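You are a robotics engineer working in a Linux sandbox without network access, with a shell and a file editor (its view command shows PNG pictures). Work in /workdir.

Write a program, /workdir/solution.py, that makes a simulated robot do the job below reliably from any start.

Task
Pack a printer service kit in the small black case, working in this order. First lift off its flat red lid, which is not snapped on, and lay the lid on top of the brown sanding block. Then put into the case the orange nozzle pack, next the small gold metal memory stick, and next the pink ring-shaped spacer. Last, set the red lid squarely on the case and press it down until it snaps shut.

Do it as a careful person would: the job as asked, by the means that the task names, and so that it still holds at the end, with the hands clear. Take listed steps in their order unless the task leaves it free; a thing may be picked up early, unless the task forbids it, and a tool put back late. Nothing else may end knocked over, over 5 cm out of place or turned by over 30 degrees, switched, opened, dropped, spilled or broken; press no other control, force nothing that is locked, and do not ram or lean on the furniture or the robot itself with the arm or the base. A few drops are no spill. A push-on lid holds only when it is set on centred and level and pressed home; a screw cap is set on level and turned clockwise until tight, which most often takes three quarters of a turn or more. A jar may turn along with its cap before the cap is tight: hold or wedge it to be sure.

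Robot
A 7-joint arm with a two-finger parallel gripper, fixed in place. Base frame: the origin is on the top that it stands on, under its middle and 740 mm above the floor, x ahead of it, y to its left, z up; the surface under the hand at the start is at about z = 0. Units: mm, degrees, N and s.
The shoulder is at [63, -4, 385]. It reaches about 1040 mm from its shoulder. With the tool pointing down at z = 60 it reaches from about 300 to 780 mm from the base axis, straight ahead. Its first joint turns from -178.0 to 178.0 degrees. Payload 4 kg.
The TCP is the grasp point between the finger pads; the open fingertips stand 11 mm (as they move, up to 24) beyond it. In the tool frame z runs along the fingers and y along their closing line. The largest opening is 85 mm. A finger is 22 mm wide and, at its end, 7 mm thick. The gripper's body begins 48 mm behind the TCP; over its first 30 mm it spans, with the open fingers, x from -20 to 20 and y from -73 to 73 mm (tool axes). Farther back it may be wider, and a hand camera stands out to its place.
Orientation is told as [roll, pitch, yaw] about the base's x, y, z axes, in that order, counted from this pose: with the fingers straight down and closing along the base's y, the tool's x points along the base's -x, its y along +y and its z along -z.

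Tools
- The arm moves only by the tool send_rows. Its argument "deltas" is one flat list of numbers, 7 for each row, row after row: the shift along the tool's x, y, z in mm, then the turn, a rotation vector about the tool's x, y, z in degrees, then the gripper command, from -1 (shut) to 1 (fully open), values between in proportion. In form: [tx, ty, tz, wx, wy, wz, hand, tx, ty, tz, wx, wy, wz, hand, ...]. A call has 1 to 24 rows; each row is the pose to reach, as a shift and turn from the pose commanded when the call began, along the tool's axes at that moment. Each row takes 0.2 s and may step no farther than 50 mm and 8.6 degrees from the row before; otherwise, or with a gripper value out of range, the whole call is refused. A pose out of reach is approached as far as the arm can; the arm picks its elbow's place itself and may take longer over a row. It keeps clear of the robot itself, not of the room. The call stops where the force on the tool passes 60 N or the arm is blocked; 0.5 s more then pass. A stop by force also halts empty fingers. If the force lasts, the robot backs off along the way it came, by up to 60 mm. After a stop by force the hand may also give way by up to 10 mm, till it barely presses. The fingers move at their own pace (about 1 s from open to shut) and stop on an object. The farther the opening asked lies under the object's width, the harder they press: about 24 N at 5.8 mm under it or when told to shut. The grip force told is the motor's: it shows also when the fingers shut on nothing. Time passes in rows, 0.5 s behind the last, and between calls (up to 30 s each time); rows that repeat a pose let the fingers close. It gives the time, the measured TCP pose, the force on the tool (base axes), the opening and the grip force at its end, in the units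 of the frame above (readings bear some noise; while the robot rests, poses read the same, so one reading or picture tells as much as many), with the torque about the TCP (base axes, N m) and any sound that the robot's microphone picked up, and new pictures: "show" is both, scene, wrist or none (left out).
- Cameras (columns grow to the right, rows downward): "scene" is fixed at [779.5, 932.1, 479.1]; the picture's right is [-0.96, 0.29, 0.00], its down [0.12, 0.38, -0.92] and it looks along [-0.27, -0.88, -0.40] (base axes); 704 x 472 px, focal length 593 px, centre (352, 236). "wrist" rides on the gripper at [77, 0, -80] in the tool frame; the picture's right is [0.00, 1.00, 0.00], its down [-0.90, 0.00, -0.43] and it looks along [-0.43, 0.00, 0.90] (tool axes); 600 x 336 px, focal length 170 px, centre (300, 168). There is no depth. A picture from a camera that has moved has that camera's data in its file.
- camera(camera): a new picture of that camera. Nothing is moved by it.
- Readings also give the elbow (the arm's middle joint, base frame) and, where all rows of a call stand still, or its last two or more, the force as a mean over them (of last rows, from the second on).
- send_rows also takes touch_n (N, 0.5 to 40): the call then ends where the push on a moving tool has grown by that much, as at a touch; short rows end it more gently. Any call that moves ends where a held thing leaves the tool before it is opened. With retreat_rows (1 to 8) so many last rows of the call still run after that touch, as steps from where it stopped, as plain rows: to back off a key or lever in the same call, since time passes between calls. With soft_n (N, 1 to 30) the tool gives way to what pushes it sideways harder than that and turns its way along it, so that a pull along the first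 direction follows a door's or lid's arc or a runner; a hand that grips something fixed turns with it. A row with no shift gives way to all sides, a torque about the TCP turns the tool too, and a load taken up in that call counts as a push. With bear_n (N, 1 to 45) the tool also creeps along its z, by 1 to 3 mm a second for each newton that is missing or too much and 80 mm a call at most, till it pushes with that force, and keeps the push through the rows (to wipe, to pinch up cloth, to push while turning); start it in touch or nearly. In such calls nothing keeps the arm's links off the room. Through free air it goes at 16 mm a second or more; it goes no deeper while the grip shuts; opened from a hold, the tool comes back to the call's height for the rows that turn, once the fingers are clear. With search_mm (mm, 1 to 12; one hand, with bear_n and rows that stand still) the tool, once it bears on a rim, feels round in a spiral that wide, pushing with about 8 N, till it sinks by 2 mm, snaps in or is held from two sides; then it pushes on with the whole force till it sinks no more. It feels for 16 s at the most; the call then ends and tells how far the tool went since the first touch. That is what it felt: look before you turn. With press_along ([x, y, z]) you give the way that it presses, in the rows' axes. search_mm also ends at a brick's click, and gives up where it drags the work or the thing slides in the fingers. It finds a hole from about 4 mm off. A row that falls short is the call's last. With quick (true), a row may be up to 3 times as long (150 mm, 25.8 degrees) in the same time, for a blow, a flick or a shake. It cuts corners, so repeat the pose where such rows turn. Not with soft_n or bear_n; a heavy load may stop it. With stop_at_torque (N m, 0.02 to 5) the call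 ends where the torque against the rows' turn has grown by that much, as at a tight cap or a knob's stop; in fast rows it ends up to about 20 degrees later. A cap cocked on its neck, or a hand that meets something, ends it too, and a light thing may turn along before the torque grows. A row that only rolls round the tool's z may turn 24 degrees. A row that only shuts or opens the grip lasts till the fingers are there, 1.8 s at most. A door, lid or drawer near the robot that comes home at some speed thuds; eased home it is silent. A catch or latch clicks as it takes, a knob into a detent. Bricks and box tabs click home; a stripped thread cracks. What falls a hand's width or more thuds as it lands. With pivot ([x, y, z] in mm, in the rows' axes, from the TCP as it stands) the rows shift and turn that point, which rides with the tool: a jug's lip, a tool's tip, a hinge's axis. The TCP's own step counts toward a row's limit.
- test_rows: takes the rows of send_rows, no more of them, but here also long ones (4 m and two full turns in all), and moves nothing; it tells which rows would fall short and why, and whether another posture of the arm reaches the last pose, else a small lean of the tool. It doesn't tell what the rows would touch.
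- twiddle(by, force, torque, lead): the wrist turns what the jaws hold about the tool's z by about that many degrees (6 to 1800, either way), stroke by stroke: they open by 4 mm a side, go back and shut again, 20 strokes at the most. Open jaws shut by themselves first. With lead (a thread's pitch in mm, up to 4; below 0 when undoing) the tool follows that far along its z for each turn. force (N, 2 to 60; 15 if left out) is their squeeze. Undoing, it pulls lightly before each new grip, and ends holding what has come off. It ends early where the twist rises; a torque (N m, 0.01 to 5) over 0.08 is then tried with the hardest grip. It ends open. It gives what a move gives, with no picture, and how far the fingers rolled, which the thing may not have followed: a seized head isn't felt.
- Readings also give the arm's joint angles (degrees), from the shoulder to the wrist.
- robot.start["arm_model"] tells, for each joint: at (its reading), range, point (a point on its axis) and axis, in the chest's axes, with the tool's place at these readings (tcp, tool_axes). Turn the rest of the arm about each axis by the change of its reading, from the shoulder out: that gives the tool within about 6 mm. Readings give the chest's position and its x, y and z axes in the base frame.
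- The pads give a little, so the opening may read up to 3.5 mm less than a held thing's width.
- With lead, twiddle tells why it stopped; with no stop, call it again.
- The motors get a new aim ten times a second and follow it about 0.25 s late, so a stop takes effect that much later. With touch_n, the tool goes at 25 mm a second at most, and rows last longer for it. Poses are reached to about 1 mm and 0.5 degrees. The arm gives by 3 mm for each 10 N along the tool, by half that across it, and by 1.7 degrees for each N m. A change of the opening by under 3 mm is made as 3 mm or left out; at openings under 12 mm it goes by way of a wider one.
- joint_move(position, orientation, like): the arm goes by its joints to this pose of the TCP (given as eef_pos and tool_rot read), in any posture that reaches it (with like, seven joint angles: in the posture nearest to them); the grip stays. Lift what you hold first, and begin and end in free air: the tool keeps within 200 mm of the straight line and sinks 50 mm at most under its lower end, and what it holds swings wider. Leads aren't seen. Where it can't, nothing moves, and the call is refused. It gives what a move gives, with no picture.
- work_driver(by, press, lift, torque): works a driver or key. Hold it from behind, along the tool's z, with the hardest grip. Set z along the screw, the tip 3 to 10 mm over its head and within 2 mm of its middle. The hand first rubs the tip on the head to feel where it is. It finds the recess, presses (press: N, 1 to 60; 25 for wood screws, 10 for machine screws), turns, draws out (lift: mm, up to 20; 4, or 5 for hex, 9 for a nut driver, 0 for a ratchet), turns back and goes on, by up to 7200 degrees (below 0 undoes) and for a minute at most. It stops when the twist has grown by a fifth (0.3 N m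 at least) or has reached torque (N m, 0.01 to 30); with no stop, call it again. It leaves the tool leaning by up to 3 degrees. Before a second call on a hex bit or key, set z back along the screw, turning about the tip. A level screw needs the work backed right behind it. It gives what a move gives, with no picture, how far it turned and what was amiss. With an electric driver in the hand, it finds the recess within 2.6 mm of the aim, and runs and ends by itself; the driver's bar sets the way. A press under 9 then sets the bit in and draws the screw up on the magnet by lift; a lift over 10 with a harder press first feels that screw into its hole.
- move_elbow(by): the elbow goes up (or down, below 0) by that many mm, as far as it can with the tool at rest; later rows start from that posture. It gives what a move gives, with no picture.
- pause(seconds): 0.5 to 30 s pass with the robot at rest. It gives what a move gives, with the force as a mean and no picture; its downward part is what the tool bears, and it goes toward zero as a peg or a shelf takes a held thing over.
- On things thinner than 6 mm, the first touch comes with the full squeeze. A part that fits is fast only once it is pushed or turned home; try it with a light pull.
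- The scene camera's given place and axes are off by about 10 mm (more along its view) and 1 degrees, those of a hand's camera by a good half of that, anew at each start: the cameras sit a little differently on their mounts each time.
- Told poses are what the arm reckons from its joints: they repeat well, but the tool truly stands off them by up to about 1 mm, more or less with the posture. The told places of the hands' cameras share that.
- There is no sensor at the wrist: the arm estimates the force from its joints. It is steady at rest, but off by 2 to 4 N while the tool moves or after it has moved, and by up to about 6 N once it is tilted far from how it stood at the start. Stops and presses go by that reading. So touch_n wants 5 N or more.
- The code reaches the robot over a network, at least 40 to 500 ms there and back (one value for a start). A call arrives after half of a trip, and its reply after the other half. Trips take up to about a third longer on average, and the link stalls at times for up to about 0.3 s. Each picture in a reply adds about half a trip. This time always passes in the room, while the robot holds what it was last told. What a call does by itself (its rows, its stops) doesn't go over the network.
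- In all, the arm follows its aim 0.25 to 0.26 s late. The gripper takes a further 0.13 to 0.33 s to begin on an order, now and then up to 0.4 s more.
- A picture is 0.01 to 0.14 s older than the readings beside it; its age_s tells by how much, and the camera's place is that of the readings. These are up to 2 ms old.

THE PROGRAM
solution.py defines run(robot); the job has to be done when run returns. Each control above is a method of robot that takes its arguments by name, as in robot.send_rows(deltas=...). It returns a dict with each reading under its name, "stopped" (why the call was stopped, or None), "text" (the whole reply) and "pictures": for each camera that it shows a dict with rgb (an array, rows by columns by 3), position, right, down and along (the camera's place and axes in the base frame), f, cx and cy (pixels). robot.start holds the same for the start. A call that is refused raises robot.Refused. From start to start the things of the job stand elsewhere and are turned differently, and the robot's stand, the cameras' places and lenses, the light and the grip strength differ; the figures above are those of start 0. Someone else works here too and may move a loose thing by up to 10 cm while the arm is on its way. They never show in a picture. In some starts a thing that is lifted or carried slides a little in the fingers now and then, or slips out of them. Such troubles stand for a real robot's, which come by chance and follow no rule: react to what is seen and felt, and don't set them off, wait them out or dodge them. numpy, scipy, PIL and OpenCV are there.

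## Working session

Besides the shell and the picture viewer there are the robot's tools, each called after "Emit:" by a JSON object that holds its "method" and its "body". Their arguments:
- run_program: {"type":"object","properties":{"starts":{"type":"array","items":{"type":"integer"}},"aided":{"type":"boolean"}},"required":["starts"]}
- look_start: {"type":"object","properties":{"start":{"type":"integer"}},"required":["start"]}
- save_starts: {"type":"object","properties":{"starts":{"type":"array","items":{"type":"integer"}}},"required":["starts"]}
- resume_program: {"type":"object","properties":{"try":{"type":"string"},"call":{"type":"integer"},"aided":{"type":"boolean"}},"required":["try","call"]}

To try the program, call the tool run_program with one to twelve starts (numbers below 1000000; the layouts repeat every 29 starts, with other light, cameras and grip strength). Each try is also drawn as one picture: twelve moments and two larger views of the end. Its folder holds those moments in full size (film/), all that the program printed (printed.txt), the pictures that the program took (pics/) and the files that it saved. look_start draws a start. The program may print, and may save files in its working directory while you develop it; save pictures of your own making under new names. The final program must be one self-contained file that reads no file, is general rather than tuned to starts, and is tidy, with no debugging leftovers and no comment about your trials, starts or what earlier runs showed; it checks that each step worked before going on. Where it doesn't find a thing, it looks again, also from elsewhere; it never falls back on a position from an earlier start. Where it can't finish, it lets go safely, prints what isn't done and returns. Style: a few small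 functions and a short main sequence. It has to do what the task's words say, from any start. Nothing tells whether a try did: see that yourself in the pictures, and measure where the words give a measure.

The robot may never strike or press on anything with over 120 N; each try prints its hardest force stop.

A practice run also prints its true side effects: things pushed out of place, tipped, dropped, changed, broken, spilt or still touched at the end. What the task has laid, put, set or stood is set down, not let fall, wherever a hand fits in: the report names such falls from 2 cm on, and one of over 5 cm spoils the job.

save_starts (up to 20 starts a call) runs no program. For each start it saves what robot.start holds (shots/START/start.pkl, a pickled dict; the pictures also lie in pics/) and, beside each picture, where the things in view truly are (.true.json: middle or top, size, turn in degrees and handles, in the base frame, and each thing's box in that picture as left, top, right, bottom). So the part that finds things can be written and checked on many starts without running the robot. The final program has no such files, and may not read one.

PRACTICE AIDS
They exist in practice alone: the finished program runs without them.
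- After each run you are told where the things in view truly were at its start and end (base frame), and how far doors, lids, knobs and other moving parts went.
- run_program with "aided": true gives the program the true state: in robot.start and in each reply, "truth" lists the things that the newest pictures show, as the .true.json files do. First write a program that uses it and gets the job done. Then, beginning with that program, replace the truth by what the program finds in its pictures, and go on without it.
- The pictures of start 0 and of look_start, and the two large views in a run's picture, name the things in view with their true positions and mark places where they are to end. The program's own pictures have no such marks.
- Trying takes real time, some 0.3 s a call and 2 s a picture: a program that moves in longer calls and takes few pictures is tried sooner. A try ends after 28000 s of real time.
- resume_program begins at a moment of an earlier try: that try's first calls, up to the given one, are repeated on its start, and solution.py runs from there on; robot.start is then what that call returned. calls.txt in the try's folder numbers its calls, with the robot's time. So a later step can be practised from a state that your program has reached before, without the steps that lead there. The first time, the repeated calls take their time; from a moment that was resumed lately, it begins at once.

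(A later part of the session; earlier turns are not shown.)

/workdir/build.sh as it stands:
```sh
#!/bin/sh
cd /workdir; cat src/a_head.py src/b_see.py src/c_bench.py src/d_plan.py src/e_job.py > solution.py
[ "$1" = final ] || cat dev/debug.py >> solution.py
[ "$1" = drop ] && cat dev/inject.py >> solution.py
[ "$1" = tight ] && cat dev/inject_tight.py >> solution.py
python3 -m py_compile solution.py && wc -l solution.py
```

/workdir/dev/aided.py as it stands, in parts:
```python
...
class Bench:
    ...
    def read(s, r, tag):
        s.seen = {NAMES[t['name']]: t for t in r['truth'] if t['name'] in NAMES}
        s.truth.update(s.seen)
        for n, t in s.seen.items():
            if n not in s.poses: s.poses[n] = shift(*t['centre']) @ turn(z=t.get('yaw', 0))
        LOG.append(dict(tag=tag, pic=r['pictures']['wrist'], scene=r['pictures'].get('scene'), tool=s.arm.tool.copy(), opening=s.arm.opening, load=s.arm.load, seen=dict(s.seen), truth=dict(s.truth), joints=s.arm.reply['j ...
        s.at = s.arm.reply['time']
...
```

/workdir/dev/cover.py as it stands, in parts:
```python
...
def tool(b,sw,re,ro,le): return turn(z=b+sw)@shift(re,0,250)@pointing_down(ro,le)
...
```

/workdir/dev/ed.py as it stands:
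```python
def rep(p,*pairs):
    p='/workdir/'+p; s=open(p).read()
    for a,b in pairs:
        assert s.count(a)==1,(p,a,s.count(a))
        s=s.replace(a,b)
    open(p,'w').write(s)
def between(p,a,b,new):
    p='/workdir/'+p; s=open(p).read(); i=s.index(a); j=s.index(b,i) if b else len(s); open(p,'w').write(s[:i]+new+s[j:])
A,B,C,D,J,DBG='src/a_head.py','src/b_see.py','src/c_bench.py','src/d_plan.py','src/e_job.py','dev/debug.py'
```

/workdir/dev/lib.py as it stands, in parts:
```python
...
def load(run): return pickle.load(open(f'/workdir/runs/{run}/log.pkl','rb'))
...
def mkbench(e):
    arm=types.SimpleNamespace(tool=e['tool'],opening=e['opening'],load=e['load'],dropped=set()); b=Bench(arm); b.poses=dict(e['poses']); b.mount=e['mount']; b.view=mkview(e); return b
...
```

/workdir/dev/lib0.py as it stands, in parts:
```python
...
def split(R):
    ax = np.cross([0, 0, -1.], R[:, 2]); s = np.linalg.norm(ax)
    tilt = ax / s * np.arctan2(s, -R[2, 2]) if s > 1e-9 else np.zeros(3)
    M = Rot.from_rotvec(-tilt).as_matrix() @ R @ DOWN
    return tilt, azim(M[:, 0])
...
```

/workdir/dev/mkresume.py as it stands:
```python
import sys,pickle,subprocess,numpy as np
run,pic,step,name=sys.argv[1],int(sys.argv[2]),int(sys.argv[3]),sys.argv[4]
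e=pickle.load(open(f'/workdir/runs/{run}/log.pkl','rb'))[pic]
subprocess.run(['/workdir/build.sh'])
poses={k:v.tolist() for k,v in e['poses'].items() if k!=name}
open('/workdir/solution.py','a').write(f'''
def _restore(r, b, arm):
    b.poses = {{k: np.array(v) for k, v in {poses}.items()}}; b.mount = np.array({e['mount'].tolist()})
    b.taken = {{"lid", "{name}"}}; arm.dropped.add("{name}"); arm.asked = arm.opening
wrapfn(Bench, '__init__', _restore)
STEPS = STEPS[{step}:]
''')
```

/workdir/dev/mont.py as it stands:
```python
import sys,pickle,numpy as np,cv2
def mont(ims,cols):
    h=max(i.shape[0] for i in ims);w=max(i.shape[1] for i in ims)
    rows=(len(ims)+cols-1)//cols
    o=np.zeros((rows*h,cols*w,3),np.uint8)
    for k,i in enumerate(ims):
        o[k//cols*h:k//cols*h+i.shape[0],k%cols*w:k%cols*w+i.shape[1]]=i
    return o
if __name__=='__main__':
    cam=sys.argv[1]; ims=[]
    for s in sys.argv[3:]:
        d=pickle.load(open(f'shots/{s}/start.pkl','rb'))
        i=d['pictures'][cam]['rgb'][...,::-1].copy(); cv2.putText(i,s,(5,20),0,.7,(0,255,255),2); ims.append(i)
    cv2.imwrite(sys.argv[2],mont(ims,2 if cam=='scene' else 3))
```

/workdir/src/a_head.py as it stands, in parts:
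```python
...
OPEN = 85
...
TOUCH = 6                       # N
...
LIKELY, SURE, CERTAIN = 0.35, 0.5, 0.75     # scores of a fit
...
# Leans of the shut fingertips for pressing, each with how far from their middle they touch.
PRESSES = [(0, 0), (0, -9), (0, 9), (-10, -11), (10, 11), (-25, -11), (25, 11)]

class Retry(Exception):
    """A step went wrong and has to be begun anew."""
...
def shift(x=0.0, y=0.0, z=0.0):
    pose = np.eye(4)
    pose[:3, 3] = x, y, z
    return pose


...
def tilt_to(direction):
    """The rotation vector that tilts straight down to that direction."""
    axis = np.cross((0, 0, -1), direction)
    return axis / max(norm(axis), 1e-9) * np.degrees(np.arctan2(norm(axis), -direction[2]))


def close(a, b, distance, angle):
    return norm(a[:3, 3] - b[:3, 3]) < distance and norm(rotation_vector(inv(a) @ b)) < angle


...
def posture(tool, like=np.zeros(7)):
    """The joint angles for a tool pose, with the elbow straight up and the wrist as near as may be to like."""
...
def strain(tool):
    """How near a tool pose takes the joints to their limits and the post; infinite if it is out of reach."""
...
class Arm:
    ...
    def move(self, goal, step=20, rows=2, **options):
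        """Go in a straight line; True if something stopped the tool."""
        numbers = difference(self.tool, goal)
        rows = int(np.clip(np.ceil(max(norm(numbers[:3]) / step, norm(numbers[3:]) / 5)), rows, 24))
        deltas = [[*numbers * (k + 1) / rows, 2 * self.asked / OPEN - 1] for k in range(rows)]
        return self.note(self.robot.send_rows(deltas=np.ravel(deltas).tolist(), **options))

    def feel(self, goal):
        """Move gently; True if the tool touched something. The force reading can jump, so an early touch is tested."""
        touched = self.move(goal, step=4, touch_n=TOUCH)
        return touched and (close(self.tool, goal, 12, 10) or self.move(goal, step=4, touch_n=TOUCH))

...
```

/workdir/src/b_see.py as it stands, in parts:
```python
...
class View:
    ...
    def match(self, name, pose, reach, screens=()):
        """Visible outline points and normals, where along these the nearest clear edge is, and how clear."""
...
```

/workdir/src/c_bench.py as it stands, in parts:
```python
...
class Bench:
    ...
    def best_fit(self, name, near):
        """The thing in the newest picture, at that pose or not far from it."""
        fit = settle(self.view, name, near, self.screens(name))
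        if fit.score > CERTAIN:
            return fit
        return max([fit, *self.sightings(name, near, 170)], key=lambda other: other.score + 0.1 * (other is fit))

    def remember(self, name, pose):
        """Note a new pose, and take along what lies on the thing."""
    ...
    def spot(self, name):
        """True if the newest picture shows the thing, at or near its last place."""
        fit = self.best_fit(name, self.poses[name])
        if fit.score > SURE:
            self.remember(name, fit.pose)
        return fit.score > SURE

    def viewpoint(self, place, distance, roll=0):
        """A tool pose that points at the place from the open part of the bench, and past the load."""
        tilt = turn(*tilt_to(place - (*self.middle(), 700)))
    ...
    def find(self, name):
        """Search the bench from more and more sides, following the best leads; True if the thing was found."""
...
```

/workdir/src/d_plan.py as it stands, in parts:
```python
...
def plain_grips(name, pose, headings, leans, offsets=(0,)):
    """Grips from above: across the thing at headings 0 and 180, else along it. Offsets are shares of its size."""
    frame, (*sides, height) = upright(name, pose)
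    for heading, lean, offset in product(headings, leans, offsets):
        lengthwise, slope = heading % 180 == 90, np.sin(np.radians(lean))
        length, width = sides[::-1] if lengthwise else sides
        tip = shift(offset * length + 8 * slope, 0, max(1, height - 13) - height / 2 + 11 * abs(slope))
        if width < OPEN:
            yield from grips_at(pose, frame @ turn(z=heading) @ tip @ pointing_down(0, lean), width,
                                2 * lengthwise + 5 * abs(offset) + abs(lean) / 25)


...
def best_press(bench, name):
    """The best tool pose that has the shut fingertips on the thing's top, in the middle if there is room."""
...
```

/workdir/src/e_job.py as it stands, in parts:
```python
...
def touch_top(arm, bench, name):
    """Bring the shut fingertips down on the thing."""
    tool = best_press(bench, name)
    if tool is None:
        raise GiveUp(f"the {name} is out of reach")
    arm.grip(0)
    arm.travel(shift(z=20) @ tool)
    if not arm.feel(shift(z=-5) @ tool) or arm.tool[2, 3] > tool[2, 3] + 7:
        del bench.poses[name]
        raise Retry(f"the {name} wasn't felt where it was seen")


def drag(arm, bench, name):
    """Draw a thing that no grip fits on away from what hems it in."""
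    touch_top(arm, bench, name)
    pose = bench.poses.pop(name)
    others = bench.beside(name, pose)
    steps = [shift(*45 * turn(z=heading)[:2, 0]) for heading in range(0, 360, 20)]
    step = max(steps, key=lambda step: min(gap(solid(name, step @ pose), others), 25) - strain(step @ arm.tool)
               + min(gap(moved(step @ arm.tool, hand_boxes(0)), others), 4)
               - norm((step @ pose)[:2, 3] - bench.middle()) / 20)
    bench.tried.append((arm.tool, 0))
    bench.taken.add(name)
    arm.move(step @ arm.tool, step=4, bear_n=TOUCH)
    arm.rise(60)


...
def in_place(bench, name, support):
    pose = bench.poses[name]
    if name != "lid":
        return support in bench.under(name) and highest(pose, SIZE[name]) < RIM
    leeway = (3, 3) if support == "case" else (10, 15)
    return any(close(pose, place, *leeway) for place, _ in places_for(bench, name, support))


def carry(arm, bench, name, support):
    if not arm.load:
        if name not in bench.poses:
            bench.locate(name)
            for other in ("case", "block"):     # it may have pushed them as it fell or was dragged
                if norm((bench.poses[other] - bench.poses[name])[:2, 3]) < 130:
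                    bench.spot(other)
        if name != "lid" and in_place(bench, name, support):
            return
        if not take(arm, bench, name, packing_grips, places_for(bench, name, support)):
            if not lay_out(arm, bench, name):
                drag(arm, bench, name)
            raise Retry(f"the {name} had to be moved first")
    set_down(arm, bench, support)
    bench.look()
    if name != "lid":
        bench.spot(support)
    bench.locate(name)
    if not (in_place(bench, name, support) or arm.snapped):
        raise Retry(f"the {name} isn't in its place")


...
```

View /tmp/o.png

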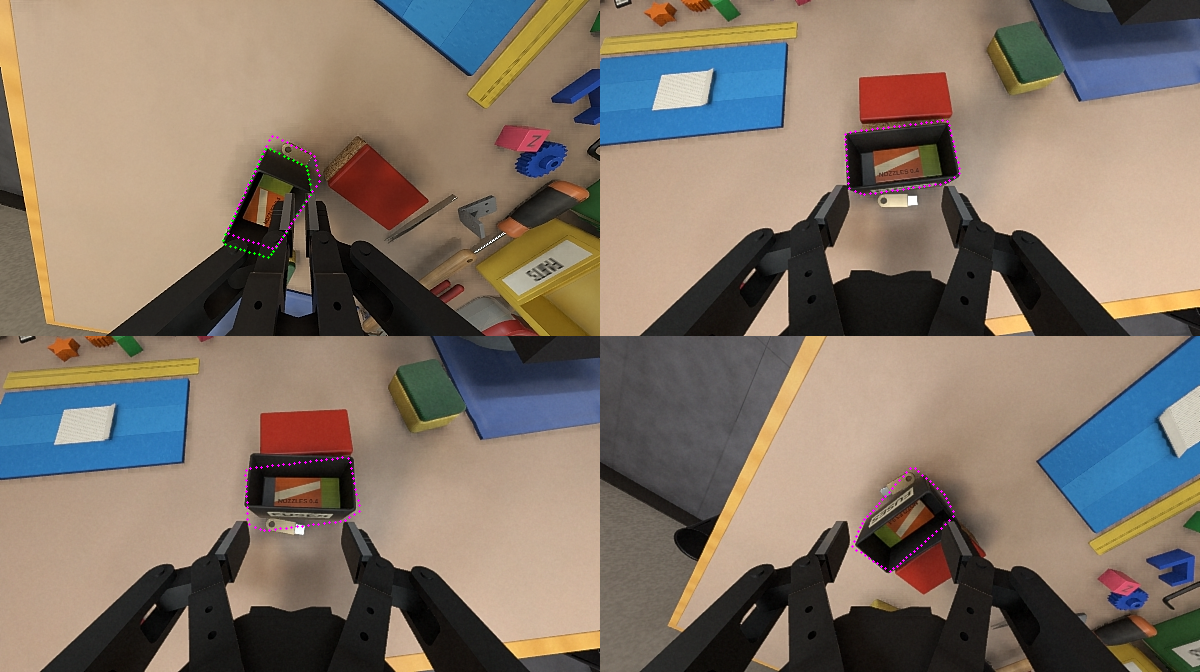

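```bash
cd /workdir && python3 - <<'E'
import glob,re,collections
R=collections.defaultdict(collections.Counter)
for f in sorted(glob.glob('runs/0[3-6]*/events.txt')):
    last=None; lines=open(f).read().split('\n')
    for i,l in enumerate(lines):
        m=re.match(r'\d+ grip (\w+) \((?:np.\w+\()?([\d.]+)\)?, (?:np.\w+\()?([\d.]+)\)?, ([\d.]+), array\(.*\), (\d+)\)',l)
        if m:
            nxt=lines[i+1:i+9]
            if any(' grip ' in x or x.startswith('pic') for x in nxt[:4]): continue
            res='missed' if any('missed' in x for x in nxt) else 'met' if any('met something' in x for x in nxt) else 'slip' if any('slipped' in x for x in nxt[:6]) else 'ok'
            R[m[1],int(float(m[2])),int(m[5])][res]+=1
for k in sorted(R): print(k,dict(R[k]))
E
```

```text
('lid', 12, 0) {'ok': 2}
('lid', 62, 0) {'ok': 132}
('lid', 62, 1) {'ok': 5}
('lid', 62, 2) {'ok': 2}
('lid', 62, 3) {'ok': 1}
('lid', 62, 4) {'ok': 1}
('lid', 62, 5) {'ok': 1}
('lid', 62, 6) {'ok': 1}
('lid', 62, 8) {'ok': 62}
('lid', 62, 10) {'ok': 1}
('lid', 62, 14) {'ok': 1}
('lid', 62, 16) {'ok': 41}
('lid', 62, 17) {'ok': 1}
('lid', 62, 33) {'ok': 1}
('lid', 62, 34) {'ok': 2}
('lid', 62, 40) {'ok': 3}
('lid', 62, 50) {'ok': 4}
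('pack', 18, 0) {'ok': 7}
('pack', 18, 1) {'ok': 1}
('pack', 18, 10) {'ok': 2}
('pack', 18, 20) {'ok': 3}
('pack', 40, 0) {'ok': 3}
('pack', 40, 10) {'ok': 11, 'met': 1}
('pack', 40, 12) {'ok': 1}
('pack', 40, 13) {'ok': 1}
('pack', 40, 17) {'ok': 2}
('pack', 40, 18) {'ok': 17, 'missed': 1}
('pack', 40, 19) {'ok': 1}
('pack', 40, 22) {'ok': 2}
('pack', 40, 23) {'ok': 1}
('pack', 40, 24) {'slip': 1, 'ok': 1}
('pack', 40, 25) {'ok': 4}
('pack', 40, 26) {'ok': 41, 'slip': 1, 'missed': 4, 'met': 1}
('pack', 40, 28) {'slip': 1}
('pack', 40, 30) {'ok': 1}
('pack', 40, 31) {'missed': 1}
('pack', 40, 32) {'ok': 1}
('pack', 40, 33) {'ok': 4, 'missed': 1}
('pack', 40, 34) {'ok': 101, 'met': 3, 'missed': 4}
('pack', 40, 35) {'ok': 1}
('pack', 40, 37) {'ok': 1}
('pack', 40, 40) {'ok': 2, 'missed': 1}
('pack', 40, 42) {'ok': 33, 'slip': 2}
('pack', 40, 49) {'ok': 2}
('pack', 40, 50) {'ok': 1}
('pack', 80, 0) {'ok': 4}
('pack', 80, 10) {'ok': 4}
('pack', 80, 30) {'missed': 2, 'ok': 5}
('pack', 80, 40) {'ok': 1}
('pack', 80, 50) {'ok': 1}
('spacer', 22, 0) {'ok': 2}
('spacer', 22, 12) {'ok': 124, 'missed': 6, 'met': 5}
('spacer', 22, 24) {'ok': 9, 'missed': 1}
('stick', 16, 0) {'ok': 149, 'missed': 7, 'slip': 2}
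('stick', 16, 10) {'ok': 2}
('stick', 16, 15) {'ok': 8, 'slip': 2, 'missed': 1}
('stick', 16, 20) {'ok': 2}
('stick', 16, 26) {'ok': 3}
('stick', 50, 0) {'ok': 15}
('stick', 50, 10) {'ok': 4, 'missed': 2}
('stick', 50, 20) {'ok': 7, 'missed': 1}
('stick', 50, 30) {'ok': 1, 'missed': 2}
('stick', 50, 40) {'missed': 3, 'ok': 1}
('stick', 50, 50) {'ok': 1}
```

```bash
cd /workdir && python3 - <<'E'
import sys; sys.path.insert(0,'dev')
from ed import *
rep(A,('''PRESSES = [(0, 0), (0, -9), (0, 9), (-10, -11), (10, 11), (-25, -11), (25, 11)]''',
'''PRESSES = [(0, 0), (0, -9), (0, 9)] + [(side * lean, side * 11) for lean in (10, 25, 40, 55) for side in (-1, 1)]'''))
rep(D,('''        tip = shift(offset * length + 8 * slope, 0, max(1, height - 13) - height / 2 + 11 * abs(slope))
        if width < OPEN:
''','''        up = max(1, height - 13) + 11 * abs(slope)
        tip = shift(offset * length + 8 * slope, 0, up - height / 2)
        if width < OPEN and not (lengthwise and up > height - 1):       # a round end slips out from under the pads
'''))
rep(C,('''        fit = self.best_fit(name, self.poses[name])
        if fit.score > SURE:
            self.remember(name, fit.pose)
        return fit.score > SURE
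''','''        fit = self.best_fit(name, self.poses[name])
        pushed = name == "case" and norm((fit.pose - self.poses[name])[:3, 3]) > 8      # not believed on a glimpse
        found = fit.score > (CERTAIN if pushed else SURE)
        if found:
            self.remember(name, fit.pose)
        return found
'''))
rep(J,('''        if name != "lid" and in_place(bench, name, support):
            return
''','''        if name != "lid" and in_place(bench, name, support):
            return confirm_fallen_in(bench, name)
'''),
('''def carry(arm, bench, name, support):''','''def confirm_fallen_in(bench, name):
    """A thing beside the case seems to lie in it if the case has been pushed, so measure the case anew."""
    last = bench.poses["case"]
    bench.find("case")
    if not close(bench.poses["case"], last, 2, 2):
        del bench.poses[name]
        raise Retry("the case has moved")


def carry(arm, bench, name, support):'''),
('''    """Draw a thing that no grip fits on away from what hems it in."""''','''    """Draw a thing that no grip fits on away from what hems it in, or into reach."""'''),
('''    arm.move(step @ arm.tool, step=4, bear_n=TOUCH)
''','''    arm.move(step @ arm.tool, step=4, bear_n=10, press_along=(-arm.tool[2, :3]).tolist())
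'''))
E
awk 'length>120' src/*.py; grep -n "" runs/065_start1005/events.txt | tail -22 | cut -c1-170; tail -3 runs/065_start1005/calls.txt; python3 - <<'E'
import sys; sys.path.insert(0,'/workdir/dev')
from lib import *
L=load('065_start1005'); print(len(L)); e=L[-1]; b=mkbench(e); b.taken={'lid','pack'}
for dx in (0,15,30,45,60):
    b.poses['pack']=shift(dx*.93,dx*.37)@e['poses']['pack']
    t0=time.time(); t=best_press(b,'pack'); print(b.poses['pack'][:3,3].round(), t is not None and (t[:3,3].round(), tilt_to(t[:3,2]).round(), posture(t).round(), round(strain(t),1)), round(time.time()-t0,1))
E
```

```text
112:156 grip pack (40, 48, 1.7, array([832., 331.,  27.]), 34)
113:158 #79 send_rows [832.2, 330.9, 111.5] [28, 72, 2, 47, 20, 31, -35] w48.0/0.1 F[0.0, 0.1, -1.3] None None
114:159 #80 joint_move [832.1, 330.9, 109.1] [28, 72, 2, 47, 20, 31, -35] w48.0/0.0 F[1.1, 0.2, -1.0] None None
115:pic 32 wrist
116:159 fit pack 0.94 [964.0, 343.0, 9.0] moved 90
117:pic 33 wrist
118:169 #83 joint_move [842.4, 338.8, 203.4] [28, 70, -2, 32, 21, 50, -18] w48.0/0.1 F[0.3, 0.3, -1.1] None None
119:pic 34 wrist
120:169 fit pack 0.91 [964.0, 343.0, 9.0] moved 0
121:172 #85 joint_move [877.9, 330.8, 112.2] [27, 74, 1, 49, 48, 17, -48] w48.0/0.1 F[0.8, 0.6, -1.3] None None
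122:pic 35 wrist
123:172 fit pack 0.91 [964.0, 343.0, 9.0] moved 0
124:172 confirm pack [965. 343.   9.] True pic 35
125:172 RETRY the pack has moved
126:174 #87 send_rows [878.1, 330.8, 112.7] [27, 74, 1, 49, 48, 17, -48] w56.0/0.1 F[0.7, 0.8, -1.6] None None
127:174 grip pack None
128:177 #88 joint_move [670.1, 336.2, 206.5] [32, 45, -1, 89, 34, 14, -36] w56.0/0.1 F[0.9, -0.4, -0.6] None None
129:180 #89 joint_move [407.4, 252.3, 250.4] [36, 16, -1, 129, 15, 10, -20] w56.0/0.0 F[0.2, -0.7, -1.2] None None
130:pic 36 wrist
131:180 grip pack None
132:180 LAID pack False [407. 252. 250.] [ 36.  16.  -1. 129.  15.  10. -20.]
133:183 #91 send_rows [408.0, 252.5, 330.7] [30, 7, -8, 120, 8, 28, -12] w56.0/0.0 F[1.1, -0.5, -1.1] None None
89 179.6 s joint_move
90 179.8 s camera
91 183.0 s send_rows
37
[964. 343.   9.] (array([952., 338.,  41.]), array([ 19., -52.,   0.]), array([21., 93.,  0., 24.,  3.,  8., -3.]), np.float64(2.9)) 0.4
[978. 348.   9.] (array([937., 345.,  41.]), array([ 10., -54.,   0.]), array([ 26.,  92.,   0.,  27.,  61.,  14., -69.]), np.float64(2.4)) 0.3
[992. 354.   9.] False 0.3
[1006.  359.    9.] False 0.3
[1020.  365.    9.] False 0.4
```

```bash
cd /workdir && python3 dev/mkresume.py 065_start1005 36 2 pack
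```

```text
1263 solution.py
```

Emit:
{"method": "resume_program", "body": {"try": "065_start1005", "call": 87}}

```text
start 1005: the program ran to its end; ended at 1104 s after 391 calls; force stops 0; side effects: none; picture: runs/066_start1005/film.png
truly, at the start (base frame, mm): fuse case lid middle [376.0, 202.0, 67.0], turned 90.0 degrees; sanding block middle [516.0, 289.0, 15.0], turned -50.0 degrees; nozzle pack middle [875.0, 335.0, 9.0], turned -173.0 degrees; fuse case middle [376.0, 201.0, 30.0], turned 90.0 degrees; metal memory stick middle [378.0, 453.0, 3.0], turned 28.0 degrees; pink printed spacer middle [437.0, 389.0, 10.0], turned -158.0 degrees; sponge middle [250.0, 200.0, 16.0]; steel tweezers middle [434.0, 20.0, 4.0], turned 166.0 degrees; tweezer leaf middle [437.0, 14.0, 4.0], turned to -0.0 degrees (shut 0.0, open 4.0); pink printed cube middle [588.0, 12.0, 13.0], turned 116.0 degrees; stuck first layer middle [750.0, 190.0, 9.0], turned 180.0 degrees; spare build plate middle [750.0, 190.0, 3.0], turned 180.0 degrees; grey printed bracket middle [490.0, -52.0, 18.0], turned -32.0 degrees; green printed cube middle [710.0, 35.0, 13.0], turned -143.0 degrees
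truly, at the end (base frame, mm): fuse case lid middle [377.0, 202.0, 67.0], turned 90.0 degrees; sanding block middle [516.0, 289.0, 15.0], turned -50.0 degrees; fuse case middle [377.0, 202.0, 30.0], turned 90.0 degrees; sponge middle [250.0, 200.0, 16.0]; tweezer leaf middle [437.0, 14.0, 4.0], turned to -0.0 degrees (shut 0.0, open 4.0); steel tweezers middle [434.0, 20.0, 4.0], turned 166.0 degrees; grey printed bracket middle [490.0, -52.0, 18.0], turned -32.0 degrees; pink printed cube middle [588.0, 12.0, 13.0], turned 116.0 degrees; wire brush middle [300.0, -68.0, 20.0], turned -179.0 degrees; blue printed gear middle [585.0, -50.0, 10.0], turned 79.0 degrees; cross screwdriver middle [480.0, -120.0, 15.0], turned -178.0 degrees; blue printed hook middle [651.0, -23.0, 8.0], turned -106.0 degrees; microfibre cloth middle [23.0, 105.0, 3.0], its own corners [[174.0, 272.0, 3.0], [-142.0, 255.0, 4.0], [-128.0, -61.0, 3.0], [190.0, -46.0, 5.0]], 100% lying open; green printed cube middle [710.0, 35.0, 13.0], turned -143.0 degrees; pliers middle [259.0, -162.0, 8.0], turned 180.0 degrees; stuck first layer middle [750.0, 190.0, 9.0], turned 180.0 degrees
truly, parts that move: tweezer leaf turns from 0 (shut) to 4 (open) degrees: -0 at the start, -0 to -0 on the way, -0 at the end; kitchen scale tare button slides from 0 (shut) to 2 (open) mm: -0 at the start, -0 to -0 on the way, -0 at the end
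192 LAID pack False [408. 252. 250.] [ 38.  16.   0. 129.  13.  10. -18.]
206 RETRY the pack wasn't felt where it was seen
Trying again: the pack wasn't felt where it was seen.
259 LAID pack False [408. 253. 250.] [ 38.  16.   0. 129.  14.  10. -19.]
272 RETRY the pack wasn't felt where it was seen
Trying again: the pack wasn't felt where it was seen.
296 confirm pack [490. 286.  20.] False pic 15
330 LAID pack False [408. 253. 250.] [ 38.  16.   0. 129.  15.  10. -20.]
344 RETRY the pack wasn't felt where it was seen
Trying again: the pack wasn't felt where it was seen.
368 confirm pack [507. 265.  20.] False pic 24
374 confirm pack [507. 265.  20.] False pic 25
404 LAID pack False [407. 253. 250.] [ 38.  16.   0. 129.  14.  10. -19.]
418 RETRY the pack wasn't felt where it was seen
Trying again: the pack wasn't felt where it was seen.
433 confirm block [516. 291.  15.] False pic 33
468 confirm pack [490. 287.  20.] False pic 43
502 LAID pack False [407. 253. 250.] [ 36.  16.  -2. 128.  17.  11. -22.]
515 RETRY the pack wasn't felt where it was seen
Trying again: the pack wasn't felt where it was seen.
540 confirm pack [507. 265.  20.] False pic 52
546 confirm pack [507. 265.  20.] False pic 53
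576 LAID pack False [407. 253. 250.] [ 38.  16.  -0. 129.  16.  10. -21.]
589 RETRY the pack wasn't felt where it was seen
Trying again: the pack wasn't felt where it was seen.
643 LAID pack False [407. 253. 250.] [ 36.  16.  -2. 129.  18.  10. -23.]
656 RETRY the pack wasn't felt where it was seen
Trying again: the pack wasn't felt where it was seen.
679 confirm pack [507. 265.  20.] False pic 70
685 confirm pack [507. 265.  20.] False pic 71
714 LAID pack False [408. 253. 250.] [ 37.  16.  -1. 129.  18.  10. -23.]
727 RETRY the pack wasn't felt where it was seen
Trying again: the pack wasn't felt where it was seen.
749 confirm pack [491. 285.  20.] False pic 80
783 LAID pack False [407. 253. 250.] [ 38.  16.  -0. 129.  16.  10. -21.]
797 RETRY the pack wasn't felt where it was seen
Trying again: the pack wasn't felt where it was seen.
812 confirm block [516. 291.  15.] False pic 88
843 confirm pack [491. 285.  20.] False pic 98
876 LAID pack False [408. 253. 250.] [ 37.  16.  -0. 129.  14.  10. -20.]
896 DRAGGED pack
896 RETRY the pack had to be moved first
Trying again: the pack had to be moved first.
917 confirm pack [507. 265.  20.] False pic 107
923 confirm pack [507. 265.  20.] False pic 108
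end 1104 snapped True cpu 150
```

```bash
cd /workdir && grep -B5 -E "wasn't felt|DRAGGED" runs/066_start1005/events.txt | cut -c1-200 | sed -n '1,22p;55,80p'; awk '$1>=896 && $1<=960' runs/066_start1005/events.txt | grep -E "fit|grip" | cut -c1-140
```

```text
192 LAID pack False [408. 252. 250.] [ 38.  16.   0. 129.  13.  10. -18.]
195 #10 send_rows [408.1, 252.5, 249.9] [38, 16, 0, 128, 13, 10, -18] w0.0/17.5 F[1.5, -0.8, -1.1] None None
198 #11 joint_move [727.5, 365.6, 210.2] [28, 50, -2, 80, 12, 10, -13] w0.0/18.1 F[1.0, -0.4, -1.4] None None
201 #12 joint_move [951.6, 337.7, 108.3] [20, 84, -1, 32, 4, 9, -4] w0.0/18.0 F[0.2, 0.1, -1.0] None None
206 #13 send_rows [952.4, 338.2, 40.0] [21, 93, 0, 24, 4, 7, -5] w0.0/12.5 F[-0.6, 0.1, 2.8] None None
206 RETRY the pack wasn't felt where it was seen
--
259 LAID pack False [408. 253. 250.] [ 38.  16.   0. 129.  14.  10. -19.]
262 #35 send_rows [408.3, 253.0, 250.1] [38, 16, 0, 129, 14, 10, -18] w0.0/17.7 F[0.2, -0.4, -0.7] None None
265 #36 joint_move [727.1, 365.1, 209.9] [28, 50, -1, 80, 12, 10, -14] w0.0/17.6 F[1.3, -0.6, -0.6] None None
268 #37 joint_move [950.5, 339.7, 107.6] [21, 84, -1, 32, 7, 9, -6] w0.0/17.8 F[1.2, -0.8, -2.1] None None
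272 #38 send_rows [951.6, 340.3, 39.9] [21, 94, -1, 24, 6, 7, -6] w0.0/12.0 F[0.3, 0.5, 1.6] None None
272 RETRY the pack wasn't felt where it was seen
--
330 LAID pack False [408. 253. 250.] [ 38.  16.   0. 129.  15.  10. -20.]
333 #62 send_rows [408.0, 252.6, 250.1] [38, 16, 0, 129, 15, 10, -20] w0.0/17.9 F[1.1, -0.6, -0.8] None None
336 #63 joint_move [728.0, 366.1, 209.8] [28, 51, -1, 80, 14, 10, -15] w0.0/17.7 F[0.1, 0.3, -0.6] None None
340 #64 joint_move [952.4, 338.8, 107.3] [20, 85, -2, 31, 8, 9, -6] w0.0/17.8 F[0.4, 0.5, -0.6] None None
344 #65 send_rows [953.0, 340.3, 40.1] [20, 94, -2, 23, 7, 8, -6] w0.0/11.5 F[0.6, -1.0, 1.9] None None
344 RETRY the pack wasn't felt where it was seen
--
404 LAID pack False [407. 253. 250.] [ 38.  16.   0. 129.  14.  10. -19.]
727 RETRY the pack wasn't felt where it was seen
--
783 LAID pack False [407. 253. 250.] [ 38.  16.  -0. 129.  16.  10. -21.]
786 #245 send_rows [407.6, 253.1, 249.5] [38, 17, 0, 128, 16, 10, -21] w0.0/17.3 F[0.6, 0.3, -1.2] None None
789 #246 joint_move [729.1, 369.0, 210.3] [29, 51, -1, 79, 14, 10, -17] w0.0/17.6 F[1.1, -0.2, -1.7] None None
792 #247 joint_move [951.7, 344.9, 108.5] [21, 85, -2, 31, 14, 9, -12] w0.0/18.2 F[1.3, 0.0, -0.6] None None
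797 #248 send_rows [952.4, 345.4, 40.1] [21, 95, -2, 21, 14, 10, -13] w0.0/11.8 F[-0.7, -0.2, 2.3] None None
797 RETRY the pack wasn't felt where it was seen
--
882 #291 joint_move [705.2, 352.4, 203.3] [32, 49, 1, 84, 38, 13, -45] w0.0/17.6 F[0.2, -0.3, 0.0] None None
885 #292 joint_move [922.9, 350.4, 108.5] [26, 82, -1, 39, 70, 15, -78] w0.0/18.2 F[0.9, 0.5, -2.1] None None
890 #293 send_rows [922.8, 350.8, 40.2] [27, 90, 3, 32, 70, 14, -82] w0.0/12.1 F[1.3, 0.4, 0.0] stopped in row 19: the force on the tool changed by as much as was asked; the commanded pose now lies on
893 #294 send_rows [883.6, 353.4, 39.5] [45, 90, 48, 49, 63, -6, -120] w0.0/12.3 F[5.6, 0.8, 10.7] None None
896 #295 send_rows [879.4, 351.0, 152.5] [34, 71, 14, 56, 78, 9, -100] w0.0/17.8 F[0.7, 0.2, -0.6] None None
896 DRAGGED pack
917 fit pack 0 [510.0, 266.0, 20.0] moved 2
923 fit pack 0 [510.0, 265.0, 20.0] moved 2
940 fit pack 0.91 [922.0, 354.0, 9.0] moved 1
942 fit pack 0.91 [922.0, 354.0, 9.0] moved 0
942 grip pack (40, 60, 0.7, array([880., 354.,  25.]), 50)
949 fit pack 0.79 [923.0, 354.0, 9.0] moved 1
949 grip pack (40, 60, 0.7, array([881., 354.,  25.]), 50)
```

```bash
cd /workdir && python3 - <<'E'
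import sys; sys.path.insert(0,'dev')
from ed import *
rep(J,('''    if not arm.feel(shift(z=-5) @ tool) or arm.tool[2, 3] > tool[2, 3] + 7:''',
'''    if not any(arm.feel(shift(z=-deeper) @ tool) for deeper in (5, 16)) or arm.tool[2, 3] > tool[2, 3] + 7:'''))
E
python3 dev/mkresume.py 065_start1005 36 2 pack
```

```text
1263 solution.py
```

Emit:
{"method": "resume_program", "body": {"try": "065_start1005", "call": 87}}

```text
start 1005: the program ran to its end; ended at 427 s after 117 calls; force stops 0; side effects: none; picture: runs/067_start1005/film.png
truly, at the start (base frame, mm): fuse case lid middle [376.0, 202.0, 67.0], turned 90.0 degrees; sanding block middle [516.0, 289.0, 15.0], turned -50.0 degrees; nozzle pack middle [875.0, 335.0, 9.0], turned -173.0 degrees; fuse case middle [376.0, 201.0, 30.0], turned 90.0 degrees; metal memory stick middle [378.0, 453.0, 3.0], turned 28.0 degrees; pink printed spacer middle [437.0, 389.0, 10.0], turned -158.0 degrees; sponge middle [250.0, 200.0, 16.0]; steel tweezers middle [434.0, 20.0, 4.0], turned 166.0 degrees; tweezer leaf middle [437.0, 14.0, 4.0], turned to -0.0 degrees (shut 0.0, open 4.0); pink printed cube middle [588.0, 12.0, 13.0], turned 116.0 degrees; stuck first layer middle [750.0, 190.0, 9.0], turned 180.0 degrees; spare build plate middle [750.0, 190.0, 3.0], turned 180.0 degrees; grey printed bracket middle [490.0, -52.0, 18.0], turned -32.0 degrees; green printed cube middle [710.0, 35.0, 13.0], turned -143.0 degrees
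truly, at the end (base frame, mm): fuse case lid middle [375.0, 201.0, 67.0], turned 90.0 degrees; sanding block middle [516.0, 289.0, 15.0], turned -50.0 degrees; fuse case middle [376.0, 201.0, 30.0], turned 90.0 degrees; sponge middle [250.0, 200.0, 16.0]; tweezer leaf middle [437.0, 14.0, 4.0], turned to -0.0 degrees (shut 0.0, open 4.0); steel tweezers middle [434.0, 20.0, 4.0], turned 166.0 degrees; grey printed bracket middle [490.0, -52.0, 18.0], turned -32.0 degrees; wire brush middle [300.0, -68.0, 20.0], turned -179.0 degrees; pink printed cube middle [588.0, 12.0, 13.0], turned 116.0 degrees; blue printed gear middle [585.0, -50.0, 10.0], turned 79.0 degrees; cross screwdriver middle [480.0, -120.0, 15.0], turned -178.0 degrees; blue printed hook middle [651.0, -23.0, 8.0], turned -106.0 degrees; microfibre cloth middle [23.0, 105.0, 3.0], its own corners [[174.0, 272.0, 3.0], [-142.0, 255.0, 4.0], [-128.0, -61.0, 3.0], [190.0, -46.0, 5.0]], 100% lying open; green printed cube middle [710.0, 35.0, 13.0], turned -143.0 degrees; pliers middle [259.0, -162.0, 8.0], turned 180.0 degrees; stuck first layer middle [750.0, 190.0, 9.0], turned 180.0 degrees
truly, parts that move: tweezer leaf turns from 0 (shut) to 4 (open) degrees: -0 at the start, -0 to -0 on the way, -0 at the end; kitchen scale tare button slides from 0 (shut) to 2 (open) mm: -0 at the start, -0 to -0 on the way, -0 at the end
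191 LAID pack False [408. 253. 251.] [ 38.  16.  -0. 129.  15.  10. -20.]
214 DRAGGED pack
214 RETRY the pack had to be moved first
Trying again: the pack had to be moved first.
244 confirm pack [392. 423.   9.] False pic 8
end 427 snapped True cpu 30
```

```bash
cd /workdir && ./build.sh tight
```

```text
1285 solution.py
```

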